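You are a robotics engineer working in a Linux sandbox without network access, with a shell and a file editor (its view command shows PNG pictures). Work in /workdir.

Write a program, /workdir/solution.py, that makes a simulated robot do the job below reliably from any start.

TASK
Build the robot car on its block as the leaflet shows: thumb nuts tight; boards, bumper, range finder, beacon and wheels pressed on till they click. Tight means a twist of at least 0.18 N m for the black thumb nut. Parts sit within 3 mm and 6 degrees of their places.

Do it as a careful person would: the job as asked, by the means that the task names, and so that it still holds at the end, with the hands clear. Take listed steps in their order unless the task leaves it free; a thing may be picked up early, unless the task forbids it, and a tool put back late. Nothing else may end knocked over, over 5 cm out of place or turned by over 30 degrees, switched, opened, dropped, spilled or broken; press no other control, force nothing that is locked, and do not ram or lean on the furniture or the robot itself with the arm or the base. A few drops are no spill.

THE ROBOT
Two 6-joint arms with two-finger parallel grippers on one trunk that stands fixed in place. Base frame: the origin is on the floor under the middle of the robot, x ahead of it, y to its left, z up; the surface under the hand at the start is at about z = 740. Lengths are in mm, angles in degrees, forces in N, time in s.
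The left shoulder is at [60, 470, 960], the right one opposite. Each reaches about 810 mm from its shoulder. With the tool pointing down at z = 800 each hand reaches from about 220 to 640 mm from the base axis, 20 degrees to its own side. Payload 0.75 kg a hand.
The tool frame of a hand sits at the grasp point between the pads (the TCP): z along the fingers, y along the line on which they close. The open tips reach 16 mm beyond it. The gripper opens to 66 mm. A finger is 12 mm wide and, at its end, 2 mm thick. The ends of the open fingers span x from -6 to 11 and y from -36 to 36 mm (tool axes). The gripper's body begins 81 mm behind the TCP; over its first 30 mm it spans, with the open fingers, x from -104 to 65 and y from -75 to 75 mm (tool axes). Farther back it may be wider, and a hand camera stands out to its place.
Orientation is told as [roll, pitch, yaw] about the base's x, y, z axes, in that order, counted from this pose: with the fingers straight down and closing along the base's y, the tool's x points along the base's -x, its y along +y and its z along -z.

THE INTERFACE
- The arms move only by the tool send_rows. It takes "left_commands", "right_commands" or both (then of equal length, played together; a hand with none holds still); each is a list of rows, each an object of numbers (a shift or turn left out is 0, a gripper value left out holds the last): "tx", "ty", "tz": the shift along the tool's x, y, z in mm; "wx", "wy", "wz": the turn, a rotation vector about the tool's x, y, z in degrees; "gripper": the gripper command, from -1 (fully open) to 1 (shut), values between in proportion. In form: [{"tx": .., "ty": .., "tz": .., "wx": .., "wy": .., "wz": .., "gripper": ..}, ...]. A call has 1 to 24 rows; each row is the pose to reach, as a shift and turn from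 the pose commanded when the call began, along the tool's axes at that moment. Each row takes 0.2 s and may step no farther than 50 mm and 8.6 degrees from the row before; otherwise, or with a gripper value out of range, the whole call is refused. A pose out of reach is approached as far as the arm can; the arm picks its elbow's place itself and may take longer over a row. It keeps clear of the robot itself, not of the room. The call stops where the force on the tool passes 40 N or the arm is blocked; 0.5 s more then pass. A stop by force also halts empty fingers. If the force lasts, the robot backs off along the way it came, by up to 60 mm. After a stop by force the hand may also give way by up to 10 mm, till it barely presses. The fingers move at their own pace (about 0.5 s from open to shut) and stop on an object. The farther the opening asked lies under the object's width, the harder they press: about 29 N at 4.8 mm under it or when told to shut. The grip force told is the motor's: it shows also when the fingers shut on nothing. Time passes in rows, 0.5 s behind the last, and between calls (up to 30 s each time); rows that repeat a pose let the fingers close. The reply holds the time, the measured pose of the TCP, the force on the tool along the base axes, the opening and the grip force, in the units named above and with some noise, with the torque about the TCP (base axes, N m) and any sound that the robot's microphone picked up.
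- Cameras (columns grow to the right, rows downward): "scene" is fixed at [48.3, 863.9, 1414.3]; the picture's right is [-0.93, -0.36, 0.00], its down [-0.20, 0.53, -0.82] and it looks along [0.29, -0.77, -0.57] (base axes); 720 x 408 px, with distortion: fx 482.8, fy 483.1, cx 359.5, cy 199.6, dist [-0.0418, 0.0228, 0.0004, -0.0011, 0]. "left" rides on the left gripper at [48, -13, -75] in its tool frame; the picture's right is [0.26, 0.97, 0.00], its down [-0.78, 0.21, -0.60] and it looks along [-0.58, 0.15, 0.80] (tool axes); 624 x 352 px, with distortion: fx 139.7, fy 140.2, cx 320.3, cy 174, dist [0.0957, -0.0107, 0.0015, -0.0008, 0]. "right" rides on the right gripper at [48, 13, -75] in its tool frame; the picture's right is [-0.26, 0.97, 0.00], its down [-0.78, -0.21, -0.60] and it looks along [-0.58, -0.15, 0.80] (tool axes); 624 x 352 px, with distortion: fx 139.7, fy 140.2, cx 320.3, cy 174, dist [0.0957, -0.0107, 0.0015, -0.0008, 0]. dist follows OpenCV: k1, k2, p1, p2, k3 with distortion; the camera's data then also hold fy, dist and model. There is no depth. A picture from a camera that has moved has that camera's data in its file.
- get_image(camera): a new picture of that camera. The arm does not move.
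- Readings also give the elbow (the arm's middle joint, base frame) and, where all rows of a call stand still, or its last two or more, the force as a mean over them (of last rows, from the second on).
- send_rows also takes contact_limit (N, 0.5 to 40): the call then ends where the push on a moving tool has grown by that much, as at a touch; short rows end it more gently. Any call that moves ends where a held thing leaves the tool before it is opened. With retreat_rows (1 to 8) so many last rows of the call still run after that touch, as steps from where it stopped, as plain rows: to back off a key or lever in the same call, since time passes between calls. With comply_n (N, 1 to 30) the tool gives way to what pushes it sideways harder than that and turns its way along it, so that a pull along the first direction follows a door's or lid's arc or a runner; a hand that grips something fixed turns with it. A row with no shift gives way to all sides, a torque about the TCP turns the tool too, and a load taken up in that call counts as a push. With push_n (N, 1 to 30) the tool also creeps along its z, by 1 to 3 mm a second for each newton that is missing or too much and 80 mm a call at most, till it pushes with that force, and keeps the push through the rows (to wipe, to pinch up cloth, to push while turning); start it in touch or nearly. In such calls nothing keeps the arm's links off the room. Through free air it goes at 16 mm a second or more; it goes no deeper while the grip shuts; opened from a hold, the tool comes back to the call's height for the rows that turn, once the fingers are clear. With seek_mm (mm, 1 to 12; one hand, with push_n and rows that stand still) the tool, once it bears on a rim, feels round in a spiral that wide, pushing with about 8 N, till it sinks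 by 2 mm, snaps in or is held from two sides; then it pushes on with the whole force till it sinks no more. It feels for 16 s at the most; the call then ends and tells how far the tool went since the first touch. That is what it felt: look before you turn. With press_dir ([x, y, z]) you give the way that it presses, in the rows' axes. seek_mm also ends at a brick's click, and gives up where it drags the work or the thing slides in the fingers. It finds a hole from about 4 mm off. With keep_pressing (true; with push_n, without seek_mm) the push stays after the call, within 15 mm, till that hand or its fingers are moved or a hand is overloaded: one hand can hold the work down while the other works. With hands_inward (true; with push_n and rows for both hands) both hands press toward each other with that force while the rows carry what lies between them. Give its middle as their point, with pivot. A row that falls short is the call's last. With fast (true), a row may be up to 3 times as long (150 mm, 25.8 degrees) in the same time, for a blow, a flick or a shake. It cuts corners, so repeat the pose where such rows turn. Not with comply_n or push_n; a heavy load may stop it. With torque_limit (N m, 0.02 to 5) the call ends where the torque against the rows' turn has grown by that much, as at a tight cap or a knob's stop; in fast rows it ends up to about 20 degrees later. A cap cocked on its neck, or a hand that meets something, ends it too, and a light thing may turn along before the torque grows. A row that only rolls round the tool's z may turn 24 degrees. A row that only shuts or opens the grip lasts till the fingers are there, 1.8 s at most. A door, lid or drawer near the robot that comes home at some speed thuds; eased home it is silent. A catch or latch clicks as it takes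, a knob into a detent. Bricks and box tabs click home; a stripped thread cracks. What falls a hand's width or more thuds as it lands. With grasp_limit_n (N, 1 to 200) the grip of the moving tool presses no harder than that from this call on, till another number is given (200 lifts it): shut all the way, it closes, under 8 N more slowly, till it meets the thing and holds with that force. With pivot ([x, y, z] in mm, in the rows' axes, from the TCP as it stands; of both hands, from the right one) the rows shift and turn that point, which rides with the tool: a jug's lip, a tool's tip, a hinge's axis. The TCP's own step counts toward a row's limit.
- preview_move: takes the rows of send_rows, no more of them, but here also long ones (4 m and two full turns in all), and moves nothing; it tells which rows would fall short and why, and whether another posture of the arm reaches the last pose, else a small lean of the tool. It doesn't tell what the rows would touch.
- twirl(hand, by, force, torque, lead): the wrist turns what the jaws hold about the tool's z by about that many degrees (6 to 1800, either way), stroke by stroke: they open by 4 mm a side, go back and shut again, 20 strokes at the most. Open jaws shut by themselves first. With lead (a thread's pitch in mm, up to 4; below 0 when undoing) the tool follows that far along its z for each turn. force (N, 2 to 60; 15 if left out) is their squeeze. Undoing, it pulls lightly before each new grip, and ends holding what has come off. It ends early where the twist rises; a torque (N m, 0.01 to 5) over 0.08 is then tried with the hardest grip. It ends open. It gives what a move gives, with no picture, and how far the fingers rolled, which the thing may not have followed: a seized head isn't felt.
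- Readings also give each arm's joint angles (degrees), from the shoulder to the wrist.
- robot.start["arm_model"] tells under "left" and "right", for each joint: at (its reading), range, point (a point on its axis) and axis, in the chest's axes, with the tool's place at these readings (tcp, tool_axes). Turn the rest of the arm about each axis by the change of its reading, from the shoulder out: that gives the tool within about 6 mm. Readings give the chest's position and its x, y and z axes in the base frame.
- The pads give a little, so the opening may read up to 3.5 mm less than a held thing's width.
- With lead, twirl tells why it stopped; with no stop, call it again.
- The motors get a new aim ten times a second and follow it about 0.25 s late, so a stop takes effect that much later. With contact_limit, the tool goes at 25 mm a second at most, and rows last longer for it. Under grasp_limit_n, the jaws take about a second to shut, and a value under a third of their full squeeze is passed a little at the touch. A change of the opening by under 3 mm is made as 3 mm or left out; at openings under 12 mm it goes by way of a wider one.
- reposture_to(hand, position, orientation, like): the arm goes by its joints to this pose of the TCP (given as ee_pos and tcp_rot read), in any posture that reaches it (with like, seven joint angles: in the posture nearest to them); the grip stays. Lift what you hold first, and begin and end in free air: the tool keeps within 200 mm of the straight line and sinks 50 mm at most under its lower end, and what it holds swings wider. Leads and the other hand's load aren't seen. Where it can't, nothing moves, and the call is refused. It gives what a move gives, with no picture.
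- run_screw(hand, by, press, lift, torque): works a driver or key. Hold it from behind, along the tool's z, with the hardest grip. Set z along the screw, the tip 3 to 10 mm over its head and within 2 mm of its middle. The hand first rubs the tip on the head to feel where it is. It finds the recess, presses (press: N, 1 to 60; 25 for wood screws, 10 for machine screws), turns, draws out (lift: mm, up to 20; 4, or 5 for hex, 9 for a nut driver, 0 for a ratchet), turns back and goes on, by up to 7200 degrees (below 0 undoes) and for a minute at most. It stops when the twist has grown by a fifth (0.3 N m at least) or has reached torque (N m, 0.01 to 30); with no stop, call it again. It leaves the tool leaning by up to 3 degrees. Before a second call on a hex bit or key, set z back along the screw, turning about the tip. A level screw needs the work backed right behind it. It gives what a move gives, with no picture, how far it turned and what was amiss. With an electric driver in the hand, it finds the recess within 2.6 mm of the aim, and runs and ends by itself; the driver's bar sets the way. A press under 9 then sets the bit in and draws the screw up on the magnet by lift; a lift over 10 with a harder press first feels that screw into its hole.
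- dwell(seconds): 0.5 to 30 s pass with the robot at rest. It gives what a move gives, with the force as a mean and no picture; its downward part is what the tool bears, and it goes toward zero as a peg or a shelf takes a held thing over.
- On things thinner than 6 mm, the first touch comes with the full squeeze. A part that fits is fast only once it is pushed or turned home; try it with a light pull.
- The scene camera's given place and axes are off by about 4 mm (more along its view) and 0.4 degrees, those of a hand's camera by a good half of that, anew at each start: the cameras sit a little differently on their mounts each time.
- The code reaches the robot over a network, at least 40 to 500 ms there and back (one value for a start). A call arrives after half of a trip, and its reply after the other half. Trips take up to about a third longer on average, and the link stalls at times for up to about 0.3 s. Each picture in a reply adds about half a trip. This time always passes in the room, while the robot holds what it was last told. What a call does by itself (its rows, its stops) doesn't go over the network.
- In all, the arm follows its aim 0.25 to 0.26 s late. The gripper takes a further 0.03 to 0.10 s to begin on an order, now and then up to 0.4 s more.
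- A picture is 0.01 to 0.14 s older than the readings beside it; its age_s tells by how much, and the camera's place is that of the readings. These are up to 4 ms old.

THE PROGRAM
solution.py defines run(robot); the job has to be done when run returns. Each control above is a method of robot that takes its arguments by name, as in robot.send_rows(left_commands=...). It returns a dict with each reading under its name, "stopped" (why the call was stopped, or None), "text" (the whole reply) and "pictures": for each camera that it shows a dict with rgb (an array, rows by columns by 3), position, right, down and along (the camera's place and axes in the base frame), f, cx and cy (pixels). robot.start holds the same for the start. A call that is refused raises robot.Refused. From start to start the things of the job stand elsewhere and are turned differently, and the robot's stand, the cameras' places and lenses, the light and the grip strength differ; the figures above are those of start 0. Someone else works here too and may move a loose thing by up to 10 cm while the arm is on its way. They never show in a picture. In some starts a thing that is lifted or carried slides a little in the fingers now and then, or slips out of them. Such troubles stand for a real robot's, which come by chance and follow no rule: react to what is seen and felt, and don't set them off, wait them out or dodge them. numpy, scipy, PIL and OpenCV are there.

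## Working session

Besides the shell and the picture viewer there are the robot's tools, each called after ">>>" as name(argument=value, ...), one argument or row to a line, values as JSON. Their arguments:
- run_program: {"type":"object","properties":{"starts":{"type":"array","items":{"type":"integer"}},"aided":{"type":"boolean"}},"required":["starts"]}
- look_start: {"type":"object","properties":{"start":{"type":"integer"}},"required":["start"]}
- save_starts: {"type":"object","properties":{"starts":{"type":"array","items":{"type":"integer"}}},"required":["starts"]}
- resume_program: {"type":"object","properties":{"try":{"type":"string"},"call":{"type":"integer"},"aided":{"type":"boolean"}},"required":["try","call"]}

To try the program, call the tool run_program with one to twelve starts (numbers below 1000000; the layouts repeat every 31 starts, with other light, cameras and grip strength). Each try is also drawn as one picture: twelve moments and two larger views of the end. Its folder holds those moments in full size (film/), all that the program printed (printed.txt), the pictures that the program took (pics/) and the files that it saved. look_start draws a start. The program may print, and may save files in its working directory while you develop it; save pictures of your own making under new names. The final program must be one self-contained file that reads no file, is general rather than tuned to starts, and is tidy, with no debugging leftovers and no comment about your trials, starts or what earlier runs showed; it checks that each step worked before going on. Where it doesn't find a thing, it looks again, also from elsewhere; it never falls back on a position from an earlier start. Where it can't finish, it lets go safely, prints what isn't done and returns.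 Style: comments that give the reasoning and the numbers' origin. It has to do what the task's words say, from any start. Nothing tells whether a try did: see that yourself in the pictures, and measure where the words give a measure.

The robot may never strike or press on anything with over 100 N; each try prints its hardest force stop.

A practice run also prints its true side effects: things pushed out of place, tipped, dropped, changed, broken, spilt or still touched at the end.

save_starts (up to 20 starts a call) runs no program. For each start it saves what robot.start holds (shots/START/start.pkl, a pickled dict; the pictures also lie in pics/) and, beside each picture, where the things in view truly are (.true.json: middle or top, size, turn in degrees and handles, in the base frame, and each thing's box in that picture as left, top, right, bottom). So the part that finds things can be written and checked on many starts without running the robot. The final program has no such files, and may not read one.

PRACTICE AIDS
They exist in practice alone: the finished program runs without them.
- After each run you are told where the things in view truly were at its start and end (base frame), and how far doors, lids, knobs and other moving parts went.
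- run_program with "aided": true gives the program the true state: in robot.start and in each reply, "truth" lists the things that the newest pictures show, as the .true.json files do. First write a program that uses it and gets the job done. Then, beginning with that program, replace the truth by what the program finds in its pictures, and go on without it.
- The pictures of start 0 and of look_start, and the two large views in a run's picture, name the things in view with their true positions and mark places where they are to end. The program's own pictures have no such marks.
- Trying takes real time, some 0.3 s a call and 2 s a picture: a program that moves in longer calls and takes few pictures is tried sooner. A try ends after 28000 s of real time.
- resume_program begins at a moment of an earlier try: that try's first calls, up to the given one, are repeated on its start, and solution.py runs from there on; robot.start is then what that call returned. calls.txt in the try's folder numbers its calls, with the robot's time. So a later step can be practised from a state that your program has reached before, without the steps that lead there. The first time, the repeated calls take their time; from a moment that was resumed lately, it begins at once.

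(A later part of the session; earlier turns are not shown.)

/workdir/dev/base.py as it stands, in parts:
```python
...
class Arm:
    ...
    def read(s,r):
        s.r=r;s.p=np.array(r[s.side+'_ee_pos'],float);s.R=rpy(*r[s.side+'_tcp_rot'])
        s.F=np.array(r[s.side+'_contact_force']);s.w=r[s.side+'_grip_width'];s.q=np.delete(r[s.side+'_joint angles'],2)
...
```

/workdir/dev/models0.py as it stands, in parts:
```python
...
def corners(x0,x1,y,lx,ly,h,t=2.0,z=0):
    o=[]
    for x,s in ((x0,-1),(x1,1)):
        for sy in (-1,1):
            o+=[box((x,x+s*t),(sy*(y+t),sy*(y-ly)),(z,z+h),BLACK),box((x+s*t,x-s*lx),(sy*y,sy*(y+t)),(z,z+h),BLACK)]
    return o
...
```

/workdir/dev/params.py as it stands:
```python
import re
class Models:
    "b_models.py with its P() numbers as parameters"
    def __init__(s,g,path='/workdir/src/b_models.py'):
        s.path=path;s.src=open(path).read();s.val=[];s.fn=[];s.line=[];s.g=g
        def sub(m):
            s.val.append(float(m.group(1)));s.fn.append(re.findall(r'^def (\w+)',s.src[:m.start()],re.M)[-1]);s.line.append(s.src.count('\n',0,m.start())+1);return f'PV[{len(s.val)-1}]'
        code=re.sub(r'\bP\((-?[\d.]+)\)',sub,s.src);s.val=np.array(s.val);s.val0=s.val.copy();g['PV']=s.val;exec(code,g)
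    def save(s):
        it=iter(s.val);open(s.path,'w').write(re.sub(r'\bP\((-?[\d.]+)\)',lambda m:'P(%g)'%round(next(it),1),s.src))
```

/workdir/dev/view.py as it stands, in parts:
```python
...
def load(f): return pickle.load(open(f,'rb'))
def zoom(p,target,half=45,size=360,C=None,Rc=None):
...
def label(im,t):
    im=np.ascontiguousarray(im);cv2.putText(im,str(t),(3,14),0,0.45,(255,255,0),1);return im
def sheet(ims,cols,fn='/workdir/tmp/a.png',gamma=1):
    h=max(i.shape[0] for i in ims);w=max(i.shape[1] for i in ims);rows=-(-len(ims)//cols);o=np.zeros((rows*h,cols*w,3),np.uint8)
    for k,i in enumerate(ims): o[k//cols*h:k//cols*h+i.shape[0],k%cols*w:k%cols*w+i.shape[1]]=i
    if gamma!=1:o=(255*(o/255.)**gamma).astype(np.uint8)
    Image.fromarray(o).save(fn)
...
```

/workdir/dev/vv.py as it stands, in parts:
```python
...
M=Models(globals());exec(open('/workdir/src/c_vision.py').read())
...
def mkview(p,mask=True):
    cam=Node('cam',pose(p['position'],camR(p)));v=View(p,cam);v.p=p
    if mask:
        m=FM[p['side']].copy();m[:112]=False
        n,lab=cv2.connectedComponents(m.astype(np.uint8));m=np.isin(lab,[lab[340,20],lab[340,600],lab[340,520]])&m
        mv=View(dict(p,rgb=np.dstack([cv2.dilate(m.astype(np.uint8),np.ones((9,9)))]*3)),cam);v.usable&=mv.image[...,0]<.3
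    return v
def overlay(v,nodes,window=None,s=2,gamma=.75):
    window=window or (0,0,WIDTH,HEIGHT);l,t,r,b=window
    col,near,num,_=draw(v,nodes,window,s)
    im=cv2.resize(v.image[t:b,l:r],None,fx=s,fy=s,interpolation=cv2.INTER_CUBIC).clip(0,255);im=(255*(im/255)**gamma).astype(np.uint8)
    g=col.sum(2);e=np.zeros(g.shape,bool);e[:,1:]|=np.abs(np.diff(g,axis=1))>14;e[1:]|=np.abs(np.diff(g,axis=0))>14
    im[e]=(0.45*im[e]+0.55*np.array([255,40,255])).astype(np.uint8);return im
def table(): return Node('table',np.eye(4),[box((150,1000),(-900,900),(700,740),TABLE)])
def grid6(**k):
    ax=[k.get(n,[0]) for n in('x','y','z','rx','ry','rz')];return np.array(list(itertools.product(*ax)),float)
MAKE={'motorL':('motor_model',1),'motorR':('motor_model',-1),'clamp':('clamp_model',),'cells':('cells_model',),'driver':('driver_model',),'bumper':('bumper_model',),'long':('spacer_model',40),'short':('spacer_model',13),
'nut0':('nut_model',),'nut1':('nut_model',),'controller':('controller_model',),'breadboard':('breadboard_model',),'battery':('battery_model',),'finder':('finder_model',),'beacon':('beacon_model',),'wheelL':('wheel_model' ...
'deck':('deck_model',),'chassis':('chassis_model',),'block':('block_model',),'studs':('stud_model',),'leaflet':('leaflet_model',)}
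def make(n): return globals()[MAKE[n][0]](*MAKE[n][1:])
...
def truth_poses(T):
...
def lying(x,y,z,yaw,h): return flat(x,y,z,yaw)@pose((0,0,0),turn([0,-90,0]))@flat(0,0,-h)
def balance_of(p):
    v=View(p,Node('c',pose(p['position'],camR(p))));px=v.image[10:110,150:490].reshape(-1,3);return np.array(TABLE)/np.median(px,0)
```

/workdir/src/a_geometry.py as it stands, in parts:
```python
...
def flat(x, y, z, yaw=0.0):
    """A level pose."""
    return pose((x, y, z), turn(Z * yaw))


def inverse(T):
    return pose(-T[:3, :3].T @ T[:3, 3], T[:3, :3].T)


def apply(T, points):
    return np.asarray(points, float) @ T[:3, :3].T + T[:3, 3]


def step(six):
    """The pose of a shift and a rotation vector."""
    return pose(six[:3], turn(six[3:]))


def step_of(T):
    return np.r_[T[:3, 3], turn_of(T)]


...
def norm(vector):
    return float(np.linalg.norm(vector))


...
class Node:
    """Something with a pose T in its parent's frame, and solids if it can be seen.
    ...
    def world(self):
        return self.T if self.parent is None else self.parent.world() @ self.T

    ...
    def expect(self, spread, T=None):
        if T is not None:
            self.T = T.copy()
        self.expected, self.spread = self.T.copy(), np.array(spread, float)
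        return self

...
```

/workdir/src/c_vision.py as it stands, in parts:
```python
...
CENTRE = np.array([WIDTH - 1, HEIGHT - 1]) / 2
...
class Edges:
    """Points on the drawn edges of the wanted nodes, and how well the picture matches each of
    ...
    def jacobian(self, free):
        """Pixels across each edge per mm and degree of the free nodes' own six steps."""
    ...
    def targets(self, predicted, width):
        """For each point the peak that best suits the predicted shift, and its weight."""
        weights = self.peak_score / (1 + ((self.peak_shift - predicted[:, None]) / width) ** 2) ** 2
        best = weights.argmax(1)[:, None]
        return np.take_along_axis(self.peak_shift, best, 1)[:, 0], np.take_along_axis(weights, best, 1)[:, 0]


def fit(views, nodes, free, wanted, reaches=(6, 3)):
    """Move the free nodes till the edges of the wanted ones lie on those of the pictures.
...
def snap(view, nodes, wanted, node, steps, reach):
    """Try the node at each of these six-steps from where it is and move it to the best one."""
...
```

```bash
cd /workdir && cat dev/base.py dev/view.py; cat solution.py | tail -120
```

```text
import numpy as np, cv2, pickle, json, os, time, sys
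from scipy.spatial.transform import Rotation as Rot
np.set_printoptions(suppress=True,linewidth=200,precision=2)
R0=np.diag([-1.,1.,-1.])
def rpy(r,p,y): return Rot.from_euler('xyz',[r,p,y],degrees=True).as_matrix()@R0
def rv(v): return cv2.Rodrigues(np.radians(np.array(v,float)))[0]
def vr(R): return Rot.from_matrix(R).as_rotvec(degrees=True)
def Rz(a): return rv([0,0,a])
SHOULDER={'left':np.array([60.,470.,960.]),'right':np.array([60.,-470.,960.])}
L1,L2,L3,BEND=305.85,300.0,199.7,np.radians(11.23)
def ik(side,p,R):
    sg=-1 if side=='left' else 1
    w=np.array(p)-L3*R[:,2]-SHOULDER[side]
    az=np.arctan2(w[1],w[0]);r=np.hypot(w[0],w[1]);d=np.linalg.norm(w)
    e=np.arccos(np.clip((d*d-L1*L1-L2*L2)/(2*L1*L2),-1,1))
    a=np.arctan2(r,w[2])-np.arctan2(L2*np.sin(e),L1+L2*np.cos(e))
    M=(rv([0,0,np.degrees(az)])@rv([0,np.degrees(a+e),0])).T@R@np.diag([1.,1,1])
    q6=np.arccos(np.clip(M[2,2],-1,1));q5=np.arctan2(M[1,2],M[0,2]);q7=np.arctan2(M[2,1],-M[2,0])
    return np.degrees([sg*az,a-BEND,e+BEND,sg*q5,q6,sg*q7]),d
def fk(side,q):
    sg=-1 if side=='left' else 1
    A=Rz(sg*q[0]);B=A@rv([0,q[1]+np.degrees(BEND),0]);C=A@rv([0,q[1]+q[2],0]);R=C@Rz(sg*q[3])@rv([0,q[4],0])@Rz(sg*q[5])
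    return SHOULDER[side]+L1*B[:,2]+L2*C[:,2]+L3*R[:,2],R
CAM={'left':(np.array([47.4,-12.6,-75.9]),np.array([[0.257,0.966,0],[-0.776,0.206,-0.597],[-0.577,0.153,0.802]]).T),
     'right':(np.array([47.6,12.7,-74.5]),np.array([[-0.256,0.967,0],[-0.776,-0.205,-0.597],[-0.577,-0.152,0.802]]).T)}
K0=np.array([[139.7,0,320.3],[0,140.2,174],[0,0,1]]);D0=np.array([0.0957,-0.0107,0.0015,-0.0008,0])
def projc(X,K=K0,D=D0):
    x=X[...,0]/X[...,2];y=X[...,1]/X[...,2];r2=x*x+y*y;g=1+D[0]*r2+D[1]*r2*r2
    return np.stack([K[0,0]*(x*g+2*D[2]*x*y+D[3]*(r2+2*x*x))+K[0,2],K[1,1]*(y*g+D[2]*(r2+2*y*y)+2*D[3]*x*y)+K[1,2]],-1)
def camR(p):
    u,_,v=np.linalg.svd(np.array([p['right'],p['down'],p['along']]).T);return u@v
def camK(p): return np.array([[p['f'],0,p['cx']],[0,p['fy'],p['cy']],[0,0,1]])
def lean(az,tilt,spin=0):
    "tool leaning by tilt toward azimuth az; spin about the tool z"
    return Rz(az)@rv([0,-tilt,0])@R0@Rz(spin)
QV=np.array([7,4.5,8,12,12,16.])
MOVES=[]
class Arm:
    def __init__(s,robot,side):
        s.robot=robot;s.side=side;s.read(robot.start);s.cp=s.p.copy();s.cR=s.R.copy()
    def read(s,r):
        s.r=r;s.p=np.array(r[s.side+'_ee_pos'],float);s.R=rpy(*r[s.side+'_tcp_rot'])
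        s.F=np.array(r[s.side+'_contact_force']);s.w=r[s.side+'_grip_width'];s.q=np.delete(r[s.side+'_joint angles'],2)
    def play(s,poses,grip=None,**kw):
        for i in range(0,len(poses),24):
            rows=[]
            for p,R in poses[i:i+24]:
                row=dict(zip(('tx','ty','tz','wx','wy','wz'),map(float,np.r_[s.cR.T@(p-s.cp),vr(s.cR.T@R)])))
                if grip is not None: row['gripper']=grip
                rows.append(row)
            r=s.robot.send_rows(**{s.side+'_commands':rows},**kw)
            s.cp,s.cR=p.copy(),R.copy();s.read(r)
            MOVES.append(dict(side=s.side,cp=s.cp,cR=s.cR,p=s.p,R=s.R,q=s.q,F=s.F,t=r['time'],stopped=r['stopped']))
            if r['stopped']:
                print('STOP',s.side,r['stopped'],s.p,s.F);s.cp=s.p.copy();s.cR=s.R.copy();break
        return r
    def timed(s,path,speed):
        u=np.linspace(0,1,21);P=[path(a) for a in u];Q=np.array([ik(s.side,*x)[0] for x in P])
        c=[max(np.linalg.norm(P[i+1][0]-P[i][0])/48,np.linalg.norm(vr(P[i][1].T@P[i+1][1]))/8.2,np.max(np.abs(Q[i+1]-Q[i])/QV))+1e-6 for i in range(20)]
        T=np.r_[0,np.cumsum(c)]/speed;n=int(np.ceil(T[-1]+min(2.5,T[-1]*1.5)))
        w=np.minimum(1,np.minimum(np.arange(1,n+1),np.arange(n,0,-1))/3.)
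        return [path(np.interp(a,T/T[-1],u)) for a in np.cumsum(w)/w.sum()]
    def go(s,p,R,speed=1,hold=0,**kw):
        q0=ik(s.side,s.cp,s.cR)[0];q1,d=ik(s.side,p,R)
        assert d<605,d
        P=s.timed(lambda a:fk(s.side,q0+(q1-q0)*a),speed*0.9)
        return s.play(P+P[-1:]*hold,**kw)
    def line(s,p,R=None,speed=1,hold=0,**kw):
        R=s.cR if R is None else R
        p0,Ra=s.cp.copy(),s.cR.copy();w=vr(R@Ra.T);p=np.array(p,float)
        P=s.timed(lambda a:(p0+(p-p0)*a,rv(w*a)@Ra),speed*0.9)
        return s.play(P+P[-1:]*hold,**kw)
    def pic(s,name,cam=None):
        cam=cam or s.side
        r=s.robot.get_image(camera=cam);p=dict(r['pictures'][cam]);p['tcp']=(s.p,s.R,s.q,s.w);p['side']=cam
        p['name']=name;p['truth']=r.get('truth');p['cp']=s.cp.copy();p['cR']=s.cR.copy();p['nmove']=len(MOVES)
        pickle.dump(p,open(name+'.pkl','wb'))
        return p
def things(t): return t['things'] if isinstance(t,dict) else t
def reach_pose(side,p,spin=0,tilt=0,dmax=585):
    az=np.degrees(np.arctan2(*(np.array(p)-SHOULDER[side])[1::-1]))
    while ik(side,p,lean(az,tilt))[1]>dmax and tilt<70: tilt+=1
    return lean(az,tilt,spin),az,tilt
exec(open('/workdir/dev/base.py').read())
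from PIL import Image
import glob
def load(f): return pickle.load(open(f,'rb'))
def zoom(p,target,half=45,size=360,C=None,Rc=None):
    "virtual pinhole view toward a world point, upright"
    C=p['position'] if C is None else C;Rc=camR(p) if Rc is None else Rc
    z=np.array(target,float)-C;d=np.linalg.norm(z);z/=d
    x=np.cross(z,[0,0,1.]) if abs(z[2])<0.97 else np.cross(z,[1.,0,0]);x/=np.linalg.norm(x);y=np.cross(z,x)
    a=(np.arange(size)-size/2+.5)/size*2*half;A,B=np.meshgrid(a,a)
    X=(z*d+A[...,None]*x+B[...,None]*y)@Rc
    uv=projc(X,camK(p),p['dist']).astype(np.float32);uv[(X[...,2]<1)|(np.hypot(X[...,0],X[...,1])>2.6*X[...,2])]=-10
    return cv2.remap(p['rgb'],uv[...,0],uv[...,1],cv2.INTER_LANCZOS4)
def label(im,t):
    im=np.ascontiguousarray(im);cv2.putText(im,str(t),(3,14),0,0.45,(255,255,0),1);return im
def sheet(ims,cols,fn='/workdir/tmp/a.png',gamma=1):
    h=max(i.shape[0] for i in ims);w=max(i.shape[1] for i in ims);rows=-(-len(ims)//cols);o=np.zeros((rows*h,cols*w,3),np.uint8)
    for k,i in enumerate(ims): o[k//cols*h:k//cols*h+i.shape[0],k%cols*w:k%cols*w+i.shape[1]]=i
    if gamma!=1:o=(255*(o/255.)**gamma).astype(np.uint8)
    Image.fromarray(o).save(fn)
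def ortho(p,x0,x1,y0,y1,z,s=5,C=None,Rc=None,T=None):
    "picture right = +x, up = +y ; T=(R,t) frame"
    C=p['position'] if C is None else C;Rc=camR(p) if Rc is None else Rc
    a,b=np.meshgrid(x0+(np.arange((x1-x0)*s)+.5)/s,y1-(np.arange((y1-y0)*s)+.5)/s)
    X=np.stack([a,b,a*0+z],-1)
    if T is not None: X=X@T[:3,:3].T+T[:3,3]
    X=(X-C)@Rc
    uv=projc(X,camK(p),p['dist']).astype(np.float32);uv[(X[...,2]<1)|(np.hypot(X[...,0],X[...,1])>2.6*X[...,2])]=-10
    return cv2.remap(p['rgb'],uv[...,0],uv[...,1],cv2.INTER_LANCZOS4)
def grid(im,x0,x1,y0,y1,s,step=10):
    im=np.ascontiguousarray(im);o=im.copy()
    for x in range(int(np.ceil(x0/step))*step,int(x1)+1,step):
        u=int((x-x0)*s);cv2.line(o,(u,0),(u,o.shape[0]),(255,255,255),1)
    for y in range(int(np.ceil(y0/step))*step,int(y1)+1,step):
        v=int((y1-y)*s);cv2.line(o,(0,v),(o.shape[1],v),(255,255,255),1)
    im=cv2.addWeighted(im,.75,o,.25,0)
    for x in range(int(np.ceil(x0/step))*step,int(x1)+1,step): cv2.putText(im,str(x),(int((x-x0)*s)-10,im.shape[0]-4),0,0.38,(255,255,0),1)
    for y in range(int(np.ceil(y0/step))*step,int(y1)+1,step): cv2.putText(im,str(y),(1,int((y1-y)*s)+4),0,0.38,(255,255,0),1)
    return im
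K0=np.array([[139.7,0,320.3],[0,140.2,174],[0,0,1]]);D0=np.array([0.0957,-0.0107,0.0015,-0.0008,0])
def projc(X,K=K0,D=D0):
    x=X[...,0]/X[...,2];y=X[...,1]/X[...,2];r2=x*x+y*y;g=1+D[0]*r2+D[1]*r2*r2
    return np.stack([K[0,0]*(x*g+2*D[2]*x*y+D[3]*(r2+2*x*x))+K[0,2],K[1,1]*(y*g+D[2]*(r2+2*y*y)+2*D[3]*x*y)+K[1,2]],-1)
def camR(p):
    u,_,v=np.linalg.svd(np.array([p['right'],p['down'],p['along']]).T);return u@v
def camK(p): return np.array([[p['f'],0,p['cx']],[0,p['fy'],p['cy']],[0,0,1]])
def lean(az,tilt,spin=0):
    "tool leaning by tilt toward azimuth az; spin about the tool z"
    return Rz(az)@rv([0,-tilt,0])@R0@Rz(spin)
QV=np.array([7,4.5,8,12,12,16.])
MOVES=[]
class Arm:
    def __init__(s,robot,side):
        s.robot=robot;s.side=side;s.read(robot.start);s.cp=s.p.copy();s.cR=s.R.copy()
    def read(s,r):
        s.r=r;s.p=np.array(r[s.side+'_ee_pos'],float);s.R=rpy(*r[s.side+'_tcp_rot'])
        s.F=np.array(r[s.side+'_contact_force']);s.w=r[s.side+'_grip_width'];s.q=np.delete(r[s.side+'_joint angles'],2)
    def play(s,poses,grip=None,**kw):
        for i in range(0,len(poses),24):
            rows=[]
            for p,R in poses[i:i+24]:
                row=dict(zip(('tx','ty','tz','wx','wy','wz'),map(float,np.r_[s.cR.T@(p-s.cp),vr(s.cR.T@R)])))
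                if grip is not None: row['gripper']=grip
                rows.append(row)
            r=s.robot.send_rows(**{s.side+'_commands':rows},**kw)
            s.cp,s.cR=p.copy(),R.copy();s.read(r)
            MOVES.append(dict(side=s.side,cp=s.cp,cR=s.cR,p=s.p,R=s.R,q=s.q,F=s.F,t=r['time'],stopped=r['stopped']))
            if r['stopped']:
                print('STOP',s.side,r['stopped'],s.p,s.F);s.cp=s.p.copy();s.cR=s.R.copy();break
        return r
    def timed(s,path,speed):
        u=np.linspace(0,1,21);P=[path(a) for a in u];Q=np.array([ik(s.side,*x)[0] for x in P])
        c=[max(np.linalg.norm(P[i+1][0]-P[i][0])/48,np.linalg.norm(vr(P[i][1].T@P[i+1][1]))/8.2,np.max(np.abs(Q[i+1]-Q[i])/QV))+1e-6 for i in range(20)]
        T=np.r_[0,np.cumsum(c)]/speed;n=int(np.ceil(T[-1]+min(2.5,T[-1]*1.5)))
        w=np.minimum(1,np.minimum(np.arange(1,n+1),np.arange(n,0,-1))/3.)
        return [path(np.interp(a,T/T[-1],u)) for a in np.cumsum(w)/w.sum()]
    def go(s,p,R,speed=1,hold=0,**kw):
        q0=ik(s.side,s.cp,s.cR)[0];q1,d=ik(s.side,p,R)
        assert d<605,d
        P=s.timed(lambda a:fk(s.side,q0+(q1-q0)*a),speed*0.9)
        return s.play(P+P[-1:]*hold,**kw)
    def line(s,p,R=None,speed=1,hold=0,**kw):
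        R=s.cR if R is None else R
        p0,Ra=s.cp.copy(),s.cR.copy();w=vr(R@Ra.T);p=np.array(p,float)
        P=s.timed(lambda a:(p0+(p-p0)*a,rv(w*a)@Ra),speed*0.9)
        return s.play(P+P[-1:]*hold,**kw)
    def pic(s,name,cam=None):
        cam=cam or s.side
        r=s.robot.get_image(camera=cam);p=dict(r['pictures'][cam]);p['tcp']=(s.p,s.R,s.q,s.w);p['side']=cam
        p['name']=name;p['truth']=r.get('truth');p['cp']=s.cp.copy();p['cR']=s.cR.copy();p['nmove']=len(MOVES)
        pickle.dump(p,open(name+'.pkl','wb'))
        return p
def things(t): return t['things'] if isinstance(t,dict) else t
def reach_pose(side,p,spin=0,tilt=0,dmax=585):
    az=np.degrees(np.arctan2(*(np.array(p)-SHOULDER[side])[1::-1]))
    while ik(side,p,lean(az,tilt))[1]>dmax and tilt<70: tilt+=1
    return lean(az,tilt,spin),az,tilt
def run(robot):
    A={'left':Arm(robot,'left'),'right':Arm(robot,'right')}
    T=things(robot.start['truth'])
    p=robot.start['pictures']['scene']
    def onz(u,v,z):
        r=camR(p)@np.r_[cv2.undistortPoints(np.array([[[u,v]]],float),camK(p),p['dist'])[0,0],1];return p['position']+r*(z-p['position'][2])/r[2]
    T=[t for t in T if t['name'] not in('range finder','beacon')]+[dict(name='range finder',centre=onz(408,284,752),foot_top_z=[740,759]),dict(name='beacon',centre=onz(398,259,750),foot_top_z=[740,758])]
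    br=onz(563,249,741);bl=onz(443,153,741);ex=(br-bl)/np.linalg.norm(br-bl);hz=np.cross([0,0,1],ex);ey=hz*.5+[0,0,.866];n=np.cross(ex,ey)
    def park(side): sg=1 if side=='left' else -1; A[side].go([260,430*sg,1000],rpy(0,0,0))
    def safe(p):
        for o in T:
            if np.hypot(*(np.array(o['centre'])-p)[:2])<75+(70 if 'deck' in o['name'] else 0): p[2]=max(p[2],o['foot_top_z'][1]+32)
        if 350<p[0]<690 and -150<p[1]<55: p[2]=max(p[2],875)
        return p
    def shot(a,name,p,spin,tl):
        p=safe(np.array(p,float));R,az,tilt=reach_pose(a.side,p,spin,tl)
        if tilt>20 and spin: p[2]+=25;R,az,tilt=reach_pose(a.side,p,spin,tl)
        if tilt>48 or (p-br)@n<45 or (p-R[:,0]*104-R[:,2]*90-br)@n<25: return
        up=p.copy();up[2]=max(890,p[2]+5);Ru=reach_pose(a.side,up,spin,tilt)[0]
        a.go(up,Ru);a.line(p,R,hold=2);a.pic(name);a.line(up,Ru)
    park('right');t0=time.time()
    for side in A:
        a=A[side];sg=1 if side=='left' else -1
        a.go([300,480*sg,900],rpy(0,0,0))
        for g in (-1,-.5,0,.5,1):
            a.play([(a.cp,a.cR)]*4,grip=g);a.pic(f'finger_{side}_{g}');print(side,g,a.w)
        a.play([(a.cp,a.cR)]*4,grip=-1)
        for k,(x,y) in enumerate(((330,330),(330,80),(500,380),(520,130))):
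            shot(a,f'survey_{side}_{k}',[x,y*sg,930],0,0)
        for i,t in enumerate(T):
            c=np.array(t['centre'],float)
            if (c[1]>-20)!=(side=='left'): continue
            nm=t['name'].replace(' ','')+str(i)
            views=((0,10,0),(75,-25,0),(-75,-25,0),(140,-25,0),(-140,-25,0),(0,-60,40))
            if 'deck' in nm: views=[(s,o,0) for s in(0,60,-60,125,-125) for o in (50,-20,-80)]+[(0,-150,40),(60,-110,20),(-60,-110,20)]
            for k,(spin,off,tl) in enumerate(views):
                R,az,tilt=reach_pose(side,c+[0,0,60],spin,tl)
                if tilt>12 and abs(spin)>100: continue
                u=-R[:,0].copy();u[2]=0;u/=np.linalg.norm(u)
                p_=c+u*(off-(tilt*1.3 if not tl else 0));p_[2]=max(t['foot_top_z'][1]+25,782)+(15 if tl else 0)
                shot(a,f'{nm}_{k}',p_,spin,tl)
        if side=='right':
            V=[(x,-48,880,45,0) for x in(400,440,480,520,560,600)]+[(x,y,880,s,0) for x in(420,480) for y,s in((-90,0),(-20,-70),(-60,140))]+[(400,-165,810,0,30),(470,-165,810,0,30),(540,-165,820,0,30),(330,-48,800,45,20),(320,-90,800,20,30),(560,-90,880,0,0),(620,-70,880,0,0),(650,-100,880,-30,0)]
        else: V=[(x,y,z,s,tl) for x,y,z,s,tl in((420,70,810,0,30),(490,70,820,0,30),(550,70,830,0,30),(400,-30,880,-45,0),(450,-30,880,-45,0),(500,-30,880,-45,0),(550,-20,880,-45,0),(430,0,880,0,0),(500,0,880,0,0),(570,0,880,0,0))]
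        for k,(x,y,z,spin,tl) in enumerate(V): shot(a,f'chassis_{side}_{k}',[x,y,z],spin,tl)
        if side=='right':
            for k,(u,v,off) in enumerate(((359,46,45),(359,30,60),(258,46,50),(359,129,45),(359,212,45))):
                tip=bl+ex*u+ey*(v+30)+n*off
                R,az,tilt=reach_pose(side,tip,0,45,598)
                if ik(side,tip+[-30,0,25],R)[0][4]<18: R=lean(az-25,tilt)
                try: a.go(tip+[-30,0,25],R);a.line(tip,R,hold=2);a.pic(f'leafz_{k}');a.line(tip+[-30,0,25],R)
                except AssertionError: pass
            a.go([560,-200,1000],rpy(0,-30,20))
        park(side)
    A['right'].go([440,-90,900],rpy(0,0,0));A['left'].go([400,250,960],lean(-60,40));A['left'].go([440,90,930],lean(-90,72))
    for g in (-1,1):
        for k,y in enumerate((0,45,90,135,180) if g<0 else (180,135,90,45,0)):
            A['right'].go([440,-90,900],rpy(0,0,y),grip=g,hold=2);p=A['left'].pic(f'mutual_{g}_{y}');p['other']=(A['right'].p,A['right'].R);pickle.dump(p,open(p['name']+'.pkl','wb'))
            if y in (0,90): p=A['left'].pic(f'mutualscene_{g}_{y}',cam='scene');p['other']=(A['right'].p,A['right'].R);pickle.dump(p,open(p['name']+'.pkl','wb'))
    A['left'].go([400,250,960],lean(-60,40));park('left');park('right')
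    A['left'].pic('scene',cam='scene')
    pickle.dump(MOVES,open('moves.pkl','wb'));print(time.time()-t0,MOVES[-1]['t'])
```

View /workdir/start0/pics/000_scene.png

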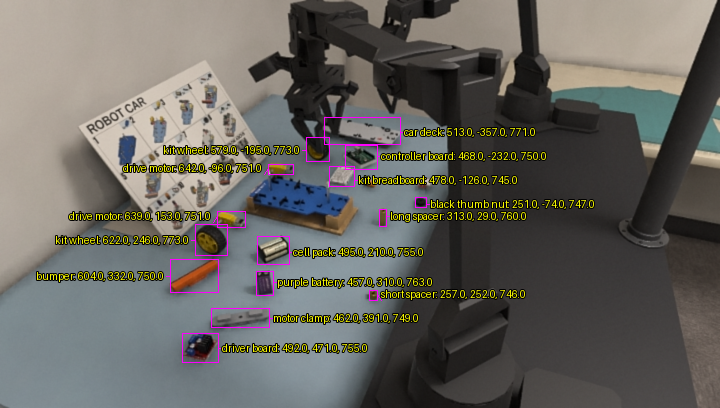

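```bash
cd /workdir && ls runs/006_start10 | tr '\n' ' ' | cut -c1-3000; echo; ls tmp | tr '\n' ' '; python -c "
import json
t=json.load(open('shots/10/pics/000_scene.true.json')) if False else None
import glob;print(glob.glob('shots/10/**',recursive=True))"
```

```text
beacon17_0.pkl beacon17_1.pkl beacon17_2.pkl beacon17_3.pkl beacon17_4.pkl beacon17_5.pkl blackthumbnut12_0.pkl blackthumbnut12_1.pkl blackthumbnut12_2.pkl blackthumbnut12_5.pkl blackthumbnut13_0.pkl blackthumbnut13_1.pkl blackthumbnut13_2.pkl blackthumbnut13_3.pkl blackthumbnut13_4.pkl blackthumbnut13_5.pkl bumper11_0.pkl bumper11_1.pkl bumper11_2.pkl bumper11_3.pkl bumper11_4.pkl bumper11_5.pkl calls.txt cardeck6_0.pkl cardeck6_1.pkl cardeck6_10.pkl cardeck6_11.pkl cardeck6_12.pkl cardeck6_13.pkl cardeck6_14.pkl cardeck6_15.pkl cardeck6_16.pkl cardeck6_17.pkl cardeck6_2.pkl cardeck6_3.pkl cardeck6_4.pkl cardeck6_5.pkl cardeck6_6.pkl cardeck6_7.pkl cardeck6_8.pkl cardeck6_9.pkl cellpack3_0.pkl cellpack3_1.pkl cellpack3_2.pkl cellpack3_3.pkl cellpack3_4.pkl cellpack3_5.pkl chassis_left_0.pkl chassis_left_1.pkl chassis_left_2.pkl chassis_left_3.pkl chassis_left_4.pkl chassis_left_5.pkl chassis_left_6.pkl chassis_left_7.pkl chassis_left_8.pkl chassis_left_9.pkl chassis_right_0.pkl chassis_right_1.pkl chassis_right_10.pkl chassis_right_11.pkl chassis_right_12.pkl chassis_right_13.pkl chassis_right_14.pkl chassis_right_15.pkl chassis_right_16.pkl chassis_right_17.pkl chassis_right_18.pkl chassis_right_19.pkl chassis_right_2.pkl chassis_right_3.pkl chassis_right_4.pkl chassis_right_5.pkl chassis_right_6.pkl chassis_right_7.pkl chassis_right_8.pkl chassis_right_9.pkl controllerboard15_0.pkl controllerboard15_1.pkl controllerboard15_2.pkl controllerboard15_3.pkl controllerboard15_4.pkl controllerboard15_5.pkl drivemotor0_0.pkl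 drivemotor0_1.pkl drivemotor0_2.pkl drivemotor0_5.pkl drivemotor1_0.pkl drivemotor1_1.pkl drivemotor1_2.pkl drivemotor1_3.pkl drivemotor1_4.pkl drivemotor1_5.pkl driverboard10_0.pkl driverboard10_1.pkl driverboard10_2.pkl driverboard10_3.pkl driverboard10_4.pkl driverboard10_5.pkl film film.png finger_left_-0.5.pkl finger_left_-1.pkl finger_left_0.5.pkl finger_left_0.pkl finger_left_1.pkl finger_right_-0.5.pkl finger_right_-1.pkl finger_right_0.5.pkl finger_right_0.pkl finger_right_1.pkl kitbreadboard14_0.pkl kitbreadboard14_1.pkl kitbreadboard14_2.pkl kitbreadboard14_3.pkl kitbreadboard14_4.pkl kitbreadboard14_5.pkl kitwheel8_0.pkl kitwheel8_1.pkl kitwheel8_2.pkl kitwheel8_3.pkl kitwheel8_4.pkl kitwheel8_5.pkl kitwheel9_0.pkl kitwheel9_1.pkl kitwheel9_2.pkl kitwheel9_3.pkl kitwheel9_4.pkl kitwheel9_5.pkl leafz_0.pkl leafz_1.pkl leafz_2.pkl leafz_3.pkl leafz_4.pkl longspacer5_0.pkl longspacer5_1.pkl longspacer5_2.pkl longspacer5_5.pkl motorclamp2_0.pkl motorclamp2_1.pkl motorclamp2_2.pkl motorclamp2_3.pkl motorclamp2_4.pkl motorclamp2_5.pkl moves.pkl mutual_-1_0.pkl mutual_-1_135.pkl mutual_-1_180.pkl mutual_-1_45.pkl mutual_-1_90.pkl mutual_1_0.pkl mutual_1_135.pkl mutual_1_180.pkl mutual_1_45.pkl mutual_1_90.pkl mutualscene_-1_0.pkl mutualscene_-1_90.pkl mutualscene_1_0.pkl mutualscene_1_90.pkl pics printed.txt purplebattery7_0.pkl purplebattery7_1.pkl purplebattery7_2.pkl purplebattery7_3.pkl purplebattery7_4.pkl purplebattery7

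a.png b.png fmask_left.npy fmask_right.npy geo.py leafplan.pkl m0.png m1.png plan_leaf.py scene0.png scene1.png scene10.png scene11.png scene12.png scene13.png scene14.png scene15.png scene2.png scene3.png scene4.png scene5.png scene6.png scene7.png scene8.png scene9.png t.py ['shots/10/', 'shots/10/start.pkl', 'shots/10/pics', 'shots/10/pics/000_scene.png', 'shots/10/pics/000_left.json', 'shots/10/pics/000_left.png', 'shots/10/pics/000_scene.json', 'shots/10/pics/000_scene.true.json', 'shots/10/pics/000_right.true.json', 'shots/10/pics/000_right.png', 'shots/10/pics/000_left.true.json', 'shots/10/pics/000_right.json']
```

```bash
cd /workdir && cat tmp/t.py; python - <<'E'
import json
for t in json.load(open('shots/10/pics/000_scene.true.json'))['things'] if isinstance(json.load(open('shots/10/pics/000_scene.true.json')),dict) else json.load(open('shots/10/pics/000_scene.true.json')): print(json.dumps(t)[:260])
E
```

```text
exec(open('dev/vv.py').read())
T=truth_poses(json.load(open('shots/10/pics/000_scene.true.json'))['things'])
T['chassis']=flat(518,-48,778);T['finder']=lying(405,-317,749.5,128,14);T['beacon']=lying(419,-248,749,15,16);T['leaflet']=flat(706,-130,740,5)
N={n:Node(n,t,make(n)) for n,t in T.items()}
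for n in('block','studs'): N[n]=Node(n,np.eye(4),make(n),N['chassis'])
nodes=[table(),N['block']]+[n for n in N.values() if n.name!='block'];ims=[]
for k in ('survey_right_0','survey_right_1','survey_left_0','survey_left_1'):
    p=load(f'runs/006_start10/{k}.pkl');v=mkview(p);v.image*=np.float32(balance_of(p));t=time.time()
    W=[n for n in nodes if n.name not in('table','leaflet','finder','beacon','block','studs','chassis')]
    v.camera.expect([6,6,6,3,3,3]);a=np.arange(-6,6.1,.5)
    s=snap(v,nodes,W,v.camera,grid6(rx=a,ry=a,rz=np.arange(-6,6.1,1.5)),20);t1=time.time()
    sp,ag=fit([v],nodes,[v.camera],W,(8,5,3));print(k,s,sp[v.camera],step_of(inverse(v.camera.expected)@v.camera.T),t1-t,time.time()-t1)
    ims.append(overlay(v,nodes,(100,0,540,260),2))
sheet(ims,2)
{"name": "drive motor", "centre": [598.0, 105.0, 751.0], "size": [22.0, 65.0, 36.0], "yaw": -176.0, "tilt": 90, "foot_top_z": [740.0, 762.0], "box": [394, 144, 421, 159]}
{"name": "drive motor", "centre": [581.0, -185.0, 751.0], "size": [22.0, 65.0, 36.0], "yaw": 3.0, "tilt": 90, "foot_top_z": [740.0, 762.0], "box": [445, 210, 478, 229]}
{"name": "motor clamp", "centre": [387.0, 74.0, 749.0], "size": [102.0, 22.0, 18.0], "yaw": 40.0, "tilt": 0, "foot_top_z": [740.0, 758.0], "box": [312, 164, 342, 189]}
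{"name": "cell pack", "centre": [399.0, 169.0, 755.0], "size": [58.0, 31.0, 30.0], "yaw": 107.0, "tilt": 0, "foot_top_z": [740.0, 770.0], "box": [307, 140, 332, 164]}
{"name": "short spacer", "centre": [284.0, -37.0, 746.0], "size": [15.0, 15.0, 13.0], "yaw": 51.0, "tilt": 0, "foot_top_z": [740.0, 753.0], "box": [293, 209, 301, 219]}
{"name": "long spacer", "centre": [603.0, 36.0, 760.0], "size": [15.0, 15.0, 40.0], "yaw": -45.0, "tilt": 0, "foot_top_z": [740.0, 780.0], "box": [418, 152, 426, 161]}
{"name": "car deck", "centre": [471.0, -443.0, 771.0], "size": [86.0, 229.0, 22.0], "yaw": -69.0, "tilt": 0, "foot_top_z": [760.0, 782.0], "box": [416, 277, 549, 386]}
{"name": "purple battery", "centre": [448.0, 319.0, 763.0], "size": [26.0, 17.0, 46.0], "yaw": 16.0, "tilt": 0, "foot_top_z": [740.0, 786.0], "box": [313, 109, 326, 129]}
{"name": "kit wheel", "centre": [494.0, 71.0, 773.0], "size": [65.0, 65.0, 26.0], "yaw": 56.0, "tilt": 90, "foot_top_z": [740.0, 805.0], "box": [357, 143, 386, 172]}
{"name": "kit wheel", "centre": [615.0, -251.0, 773.0], "size": [65.0, 65.0, 26.0], "yaw": 89.0, "tilt": 90, "foot_top_z": [740.0, 805.0], "box": [479, 210, 515, 245]}
{"name": "driver board", "centre": [276.0, 200.0, 755.0], "size": [43.0, 43.0, 30.0], "yaw": 112.0, "tilt": 0, "foot_top_z": [740.0, 770.0], "box": [254, 145, 279, 168]}
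{"name": "bumper", "centre": [609.0, 191.0, 750.0], "size": [100.0, 18.0, 20.0], "yaw": -147.0, "tilt": 0, "foot_top_z": [740.0, 760.0], "box": [383, 123, 409, 144]}
{"name": "black thumb nut", "centre": [622.0, -130.0, 747.0], "size": [25.0, 25.0, 15.0], "yaw": 38.0, "tilt": 0, "foot_top_z": [740.0, 755.0], "box": [459, 196, 472, 208]}
{"name": "black thumb nut", "centre": [365.0, -154.0, 747.0], "size": [25.0, 25.0, 15.0], "yaw": 4.0, "tilt": 0, "foot_top_z": [740.0, 755.0], "box": [348, 231, 361, 244]}
{"name": "kit breadboard", "centre": [660.0, -367.0, 745.0], "size": [76.0, 44.0, 10.0], "yaw": 99.0, "tilt": 0, "foot_top_z": [740.0, 749.0], "box": [527, 254, 578, 291]}
{"name": "controller board", "centre": [501.0, -295.0, 750.0], "size": [78.0, 60.0, 20.0], "yaw": -92.0, "tilt": 0, "foot_top_z": [740.0, 760.0], "box": [430, 248, 479, 287]}
```

```bash
cd /workdir && ls runs/006_start10 | grep -i -E "range|beacon|survey" | tr '\n' ' '; cat > tmp/t1.py <<'E'
exec(open('dev/vv.py').read())
ims=[]
for nm,c in(('rangefinder16',(405,-317,750)),('beacon17',(419,-248,750))):
  for k in range(6):
    p=load(f'runs/006_start10/{nm}_{k}.pkl')
    for t in p['truth'] or []:
        if t['name'] in('range finder','beacon') and k==0: print(t)
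    ims.append(label(zoom(p,c,45,330),f'{nm}_{k}'))
sheet(ims,4,gamma=.8)
E
python tmp/t1.py
```

```text
beacon17_0.pkl beacon17_1.pkl beacon17_2.pkl beacon17_3.pkl beacon17_4.pkl beacon17_5.pkl rangefinder16_0.pkl rangefinder16_1.pkl rangefinder16_2.pkl rangefinder16_3.pkl rangefinder16_4.pkl rangefinder16_5.pkl survey_left_0.pkl survey_left_1.pkl survey_left_2.pkl survey_left_3.pkl survey_right_0.pkl survey_right_1.pkl survey_right_2.pkl survey_right_3.pkl 
```

View /workdir/tmp/a.png

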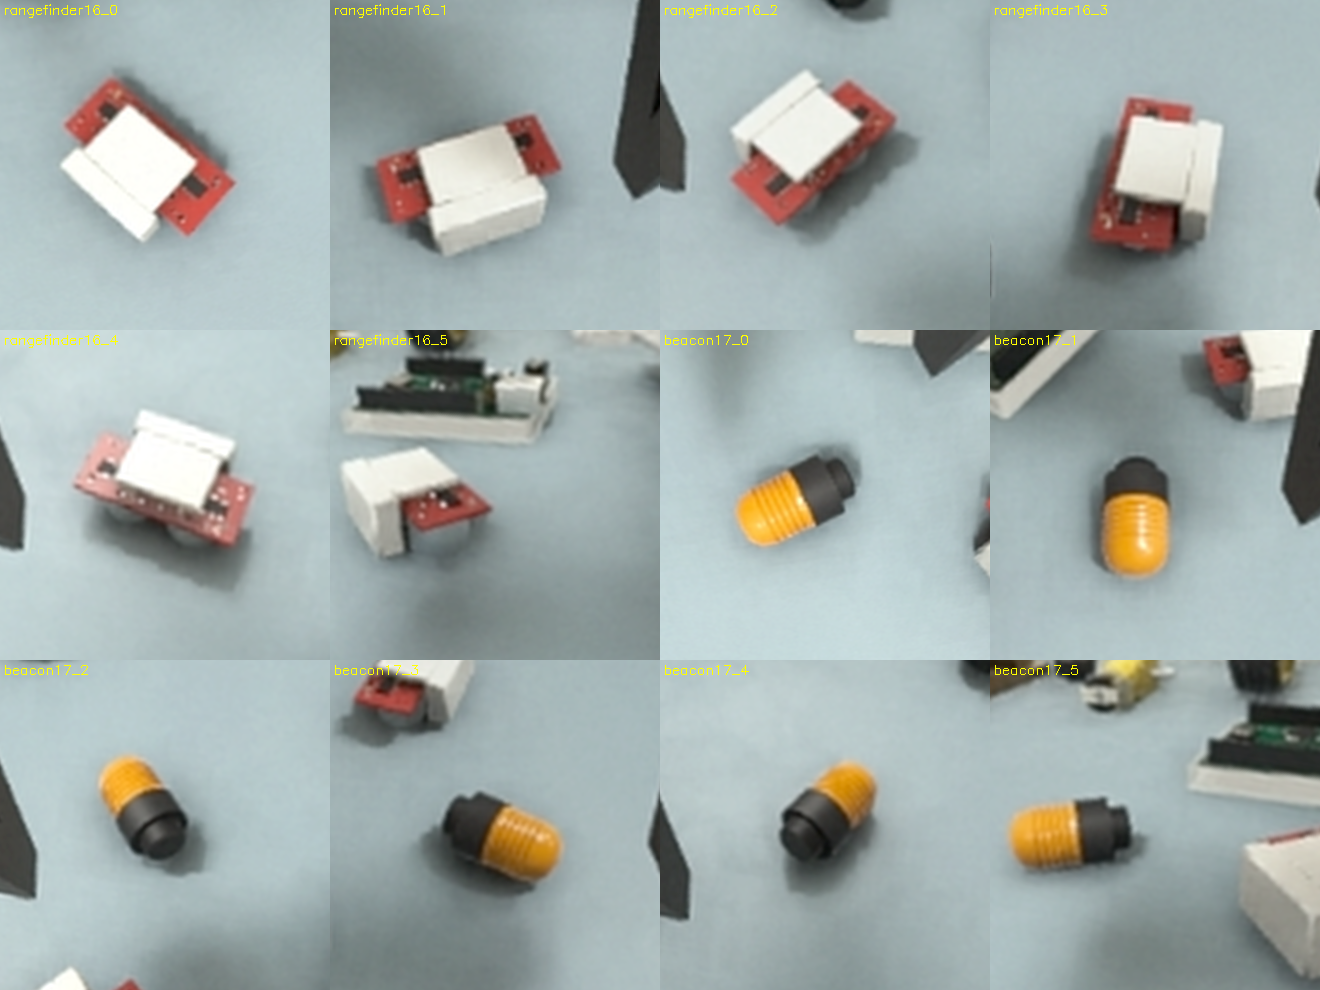

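```bash
cd /workdir && cat > dev/bundle.py <<'E'
exec(open('/workdir/dev/vv.py').read())
RUN='/workdir/runs/006_start10/'
def world10():
    T=truth_poses(json.load(open('/workdir/shots/10/pics/000_scene.true.json'))['things'])
    T['chassis']=flat(518,-48,778);T['finder']=lying(405,-317,749.5,128,14);T['beacon']=lying(419,-248,749,15,16);T['leaflet']=flat(706,-130,740,5)
    return T
def build(T):
    N={n:Node(n,t,make(n)) for n,t in T.items()}
    for n in('block','studs'): N[n]=Node(n,np.eye(4),make(n),N['chassis'])
    return N,[table(),N['block']]+[n for n in N.values() if n.name!='block']
def hull_edges(s):
    on=np.abs(s.corners@s.normals.T-s.offsets)<1e-3;i,j=np.nonzero(np.triu(on.astype(int)@on.T.astype(int)>=2,1));return i,j
def derivs(N):
    "solid -> (param idx, dC)"
    D={}
    for n,node in N.items():
        ks=[k for k,f in enumerate(M.fn) if f==MAKE[n][0]];dC=[[] for s in node.solids]
        for k in ks:
            M.val[k]+=.01;S=make(n);M.val[k]-=.01
            for a,b,d in zip(node.solids,S,dC): d.append((b.corners-a.corners)/.01)
        for s,d in zip(node.solids,dC): D[s]=(node,np.array(ks,int),np.array(d).reshape(len(ks),len(s.corners),3),hull_edges(s))
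    return D
def dim_jac(e,D):
    J=np.zeros((e.count,len(M.val)));ok=np.ones(e.count,bool);ids=np.array([id(s) for s in e.solids])
    for s in set(e.solids):
        node,ks,dC,(i,j)=D[s];m=np.nonzero(ids==id(s))[0];W=node.world();Xl=apply(inverse(W),e.points[m]);a,b=s.corners[i],s.corners[j]
        t=(((Xl[:,None]-a)*(b-a)).sum(2)/(((b-a)**2).sum(1)+1e-9)).clip(0,1);d=np.linalg.norm(Xl[:,None]-a-t[...,None]*(b-a),axis=2);k=d.argmin(1);r=np.arange(len(m));t=t[r,k]
        ok[m]=d[r,k]<1.0+1.5/np.linalg.norm(e.slopes[m],axis=1)
        if len(ks): J[np.ix_(m,ks)]=np.einsum('pmc,mc->mp',dC[:,i[k]]*(1-t)[None,:,None]+dC[:,j[k]]*t[None,:,None],e.slopes[m]@W[:3,:3])
    return J,ok
def bundle(views,N,nodes,free,wanted,reach,dims=True,dimsd=1.5,maxd=260):
    D=derivs(N);nP=len(M.val);nf=6*len(free);n=nf+nP+6;data=[]
    for v in views:
        e=Edges(v,nodes,wanted,reach)
        if not e.count: continue
        Jd,ok=dim_jac(e,D);ok&=np.linalg.norm(e.points-v.camera.T[:3,3],axis=1)<maxd
        Jk=np.zeros((e.count,6));o=3*(v.p['side']=='right');Jk[:,o]=(e.normals*(e.pixels-CENTRE)).sum(1)/100;Jk[:,o+1:o+3]=e.normals
        data.append((v,e,e.jacobian([v.camera]),np.c_[e.jacobian(free),Jd*dims,Jk].astype(np.float32),ok));del e.score,e.correlation
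    sp=np.r_[np.concatenate([f.spread for f in free]),np.full(nP,dimsd),np.full(6,KSD)];off=np.r_[np.concatenate([step_of(inverse(f.expected)@f.T) for f in free]),M.val-M.val0,np.zeros(6)]
    x=np.zeros(n);xc=[np.zeros(6) for d in data]
    for width in np.geomspace(reach*.6,max(reach*.15,.6),5):
        H=np.diag(sp**-2.);g=-off/sp**2;back=[];rs=[]
        for (v,e,Jc,J,ok),c in zip(data,xc):
            pr=Jc@c+J@x;sh,w=e.targets(pr,width);w=w*ok;cam=v.camera;rs.append(np.c_[sh-pr,w])
            Hc=np.diag(cam.spread**-2.)+Jc.T@(Jc*w[:,None]);gc=-step_of(inverse(cam.expected)@cam.T)/cam.spread**2+Jc.T@(w*sh)
            u=np.nonzero(np.abs(J).max(0))[0];Ju=J[:,u].astype(float);B=Jc.T@(Ju*w[:,None]);Hi=np.linalg.inv(Hc)
            H[np.ix_(u,u)]+=Ju.T@(Ju*w[:,None])-B.T@Hi@B;g[u]+=Ju.T@(w*sh)-B.T@Hi@gc;back.append((Hi,gc,B,u))
            v.quality=(w.sum(),ok.sum());v.cov=Hi
        x=np.linalg.solve(H,g);xc=[Hi@(gc-B@x[u]) for Hi,gc,B,u in back]
    for d,c in zip(data,xc): d[0].camera.T=d[0].camera.T@step(c)
    for i,f in enumerate(free): f.T=f.T@step(x[6*i:6*i+6])
    M.val+=x[nf:nf+nP];rs=np.vstack(rs)
    for k,node in N.items(): node.solids=make(k)
    print('rms',np.sqrt((rs[:,0]**2*rs[:,1]).sum()/rs[:,1].sum()).round(3),'weight',rs[:,1].sum().round(),'of',len(rs),'dims step',np.abs(x[nf:nf+nP]).max().round(2),'K',x[-6:],flush=True)
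    return np.sqrt(np.diag(np.linalg.inv(H)))[nf:nf+nP]
KSD=1e-3
def state_save(f,views,N): pickle.dump(dict(cams={v.p['name']:v.camera.T for v in views},q={v.p['name']:(getattr(v,'quality',0),getattr(v,'cov',0)) for v in views},T={k:n.T for k,n in N.items() if k not in('block','studs')}),open(f,'wb'))
def light(v):
    del v.p['rgb'];return v
E
cat > tmp/t2.py <<'E'
exec(open('dev/bundle.py').read())
T=world10();N,nodes=build(T)
W=[n for n in nodes if n.name not in('table','leaflet','finder','beacon','block','studs','chassis')]
V={}
for k in ('survey_right_0','survey_right_1','survey_right_2','survey_right_3'):
    p=load(RUN+k+'.pkl');v=mkview(p);bal=balance_of(p);v.image*=np.float32(bal)
    v.camera.expect([6,6,6,3,3,3]);a=np.arange(-6,6.1,.5)
    s=snap(v,nodes,W,v.camera,grid6(rx=a,ry=a,rz=np.arange(-6,6.1,1.5)),20)
    fit([v],nodes,[v.camera],W,(8,5,3));V[k]=v;print(k,bal,step_of(inverse(v.camera.expected)@v.camera.T))
v=V['survey_right_0']
for nm,c,h in(('finder',(405,-317,749.5),14),('beacon',(419,-248,749),16)):
    n=N[nm];best=[]
    for yaw in range(0,360,15):
        n.expect([8,8,8,10,10,10],lying(*c,yaw,h));g=np.arange(-14,14.1,1)
        s=snap(v,nodes,[n],n,grid6(y=g,z=g),16);best.append((s,yaw,n.T.copy()))
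    s,yaw,n.T=max(best,key=lambda b:b[0]);n.expect([.3,5,5,10,.5,.5]);print(nm,s,yaw,fit(list(V.values()),nodes,[n],[n],(5,3)),n.T[:3,3])
state_save('tmp/b0.pkl',V.values(),N)
sheet([overlay(v,nodes,(100,0,540,260),3)],1)
E
python tmp/t2.py
```

```text
survey_right_0 [0.98 1.   1.02] [-0.48  0.16  0.72  0.6  -0.46  4.58]
survey_right_1 [0.97 0.99 1.02] [-1.42 -0.43 -1.32  0.56 -0.1   4.45]
survey_right_2 [0.9  0.92 0.94] [ 3.33 -2.05  2.12  0.05 -0.86  3.61]
survey_right_3 [0.96 0.99 0.96] [-5.14  2.19  0.62  1.17  0.37  4.13]
finder 0.4988149404525757 135 ({<__main__.Node object at 0x7ff3dbd88b50>: array([0.27, 0.4 , 0.33, 1.33, 0.47, 0.48])}, {<__main__.Node object at 0x7ff3dbd88b50>: (np.float64(0.48861065995604447), 162)}) [ 393.73 -297.55  749.35]
beacon 0.6619053483009338 300 ({<__main__.Node object at 0x7ff3dbd89020>: array([0.29, 0.57, 0.47, 2.28, 0.49, 0.5 ])}, {<__main__.Node object at 0x7ff3dbd89020>: (np.float64(0.47450677002786185), 116)}) [ 423.29 -254.28  748.91]
```

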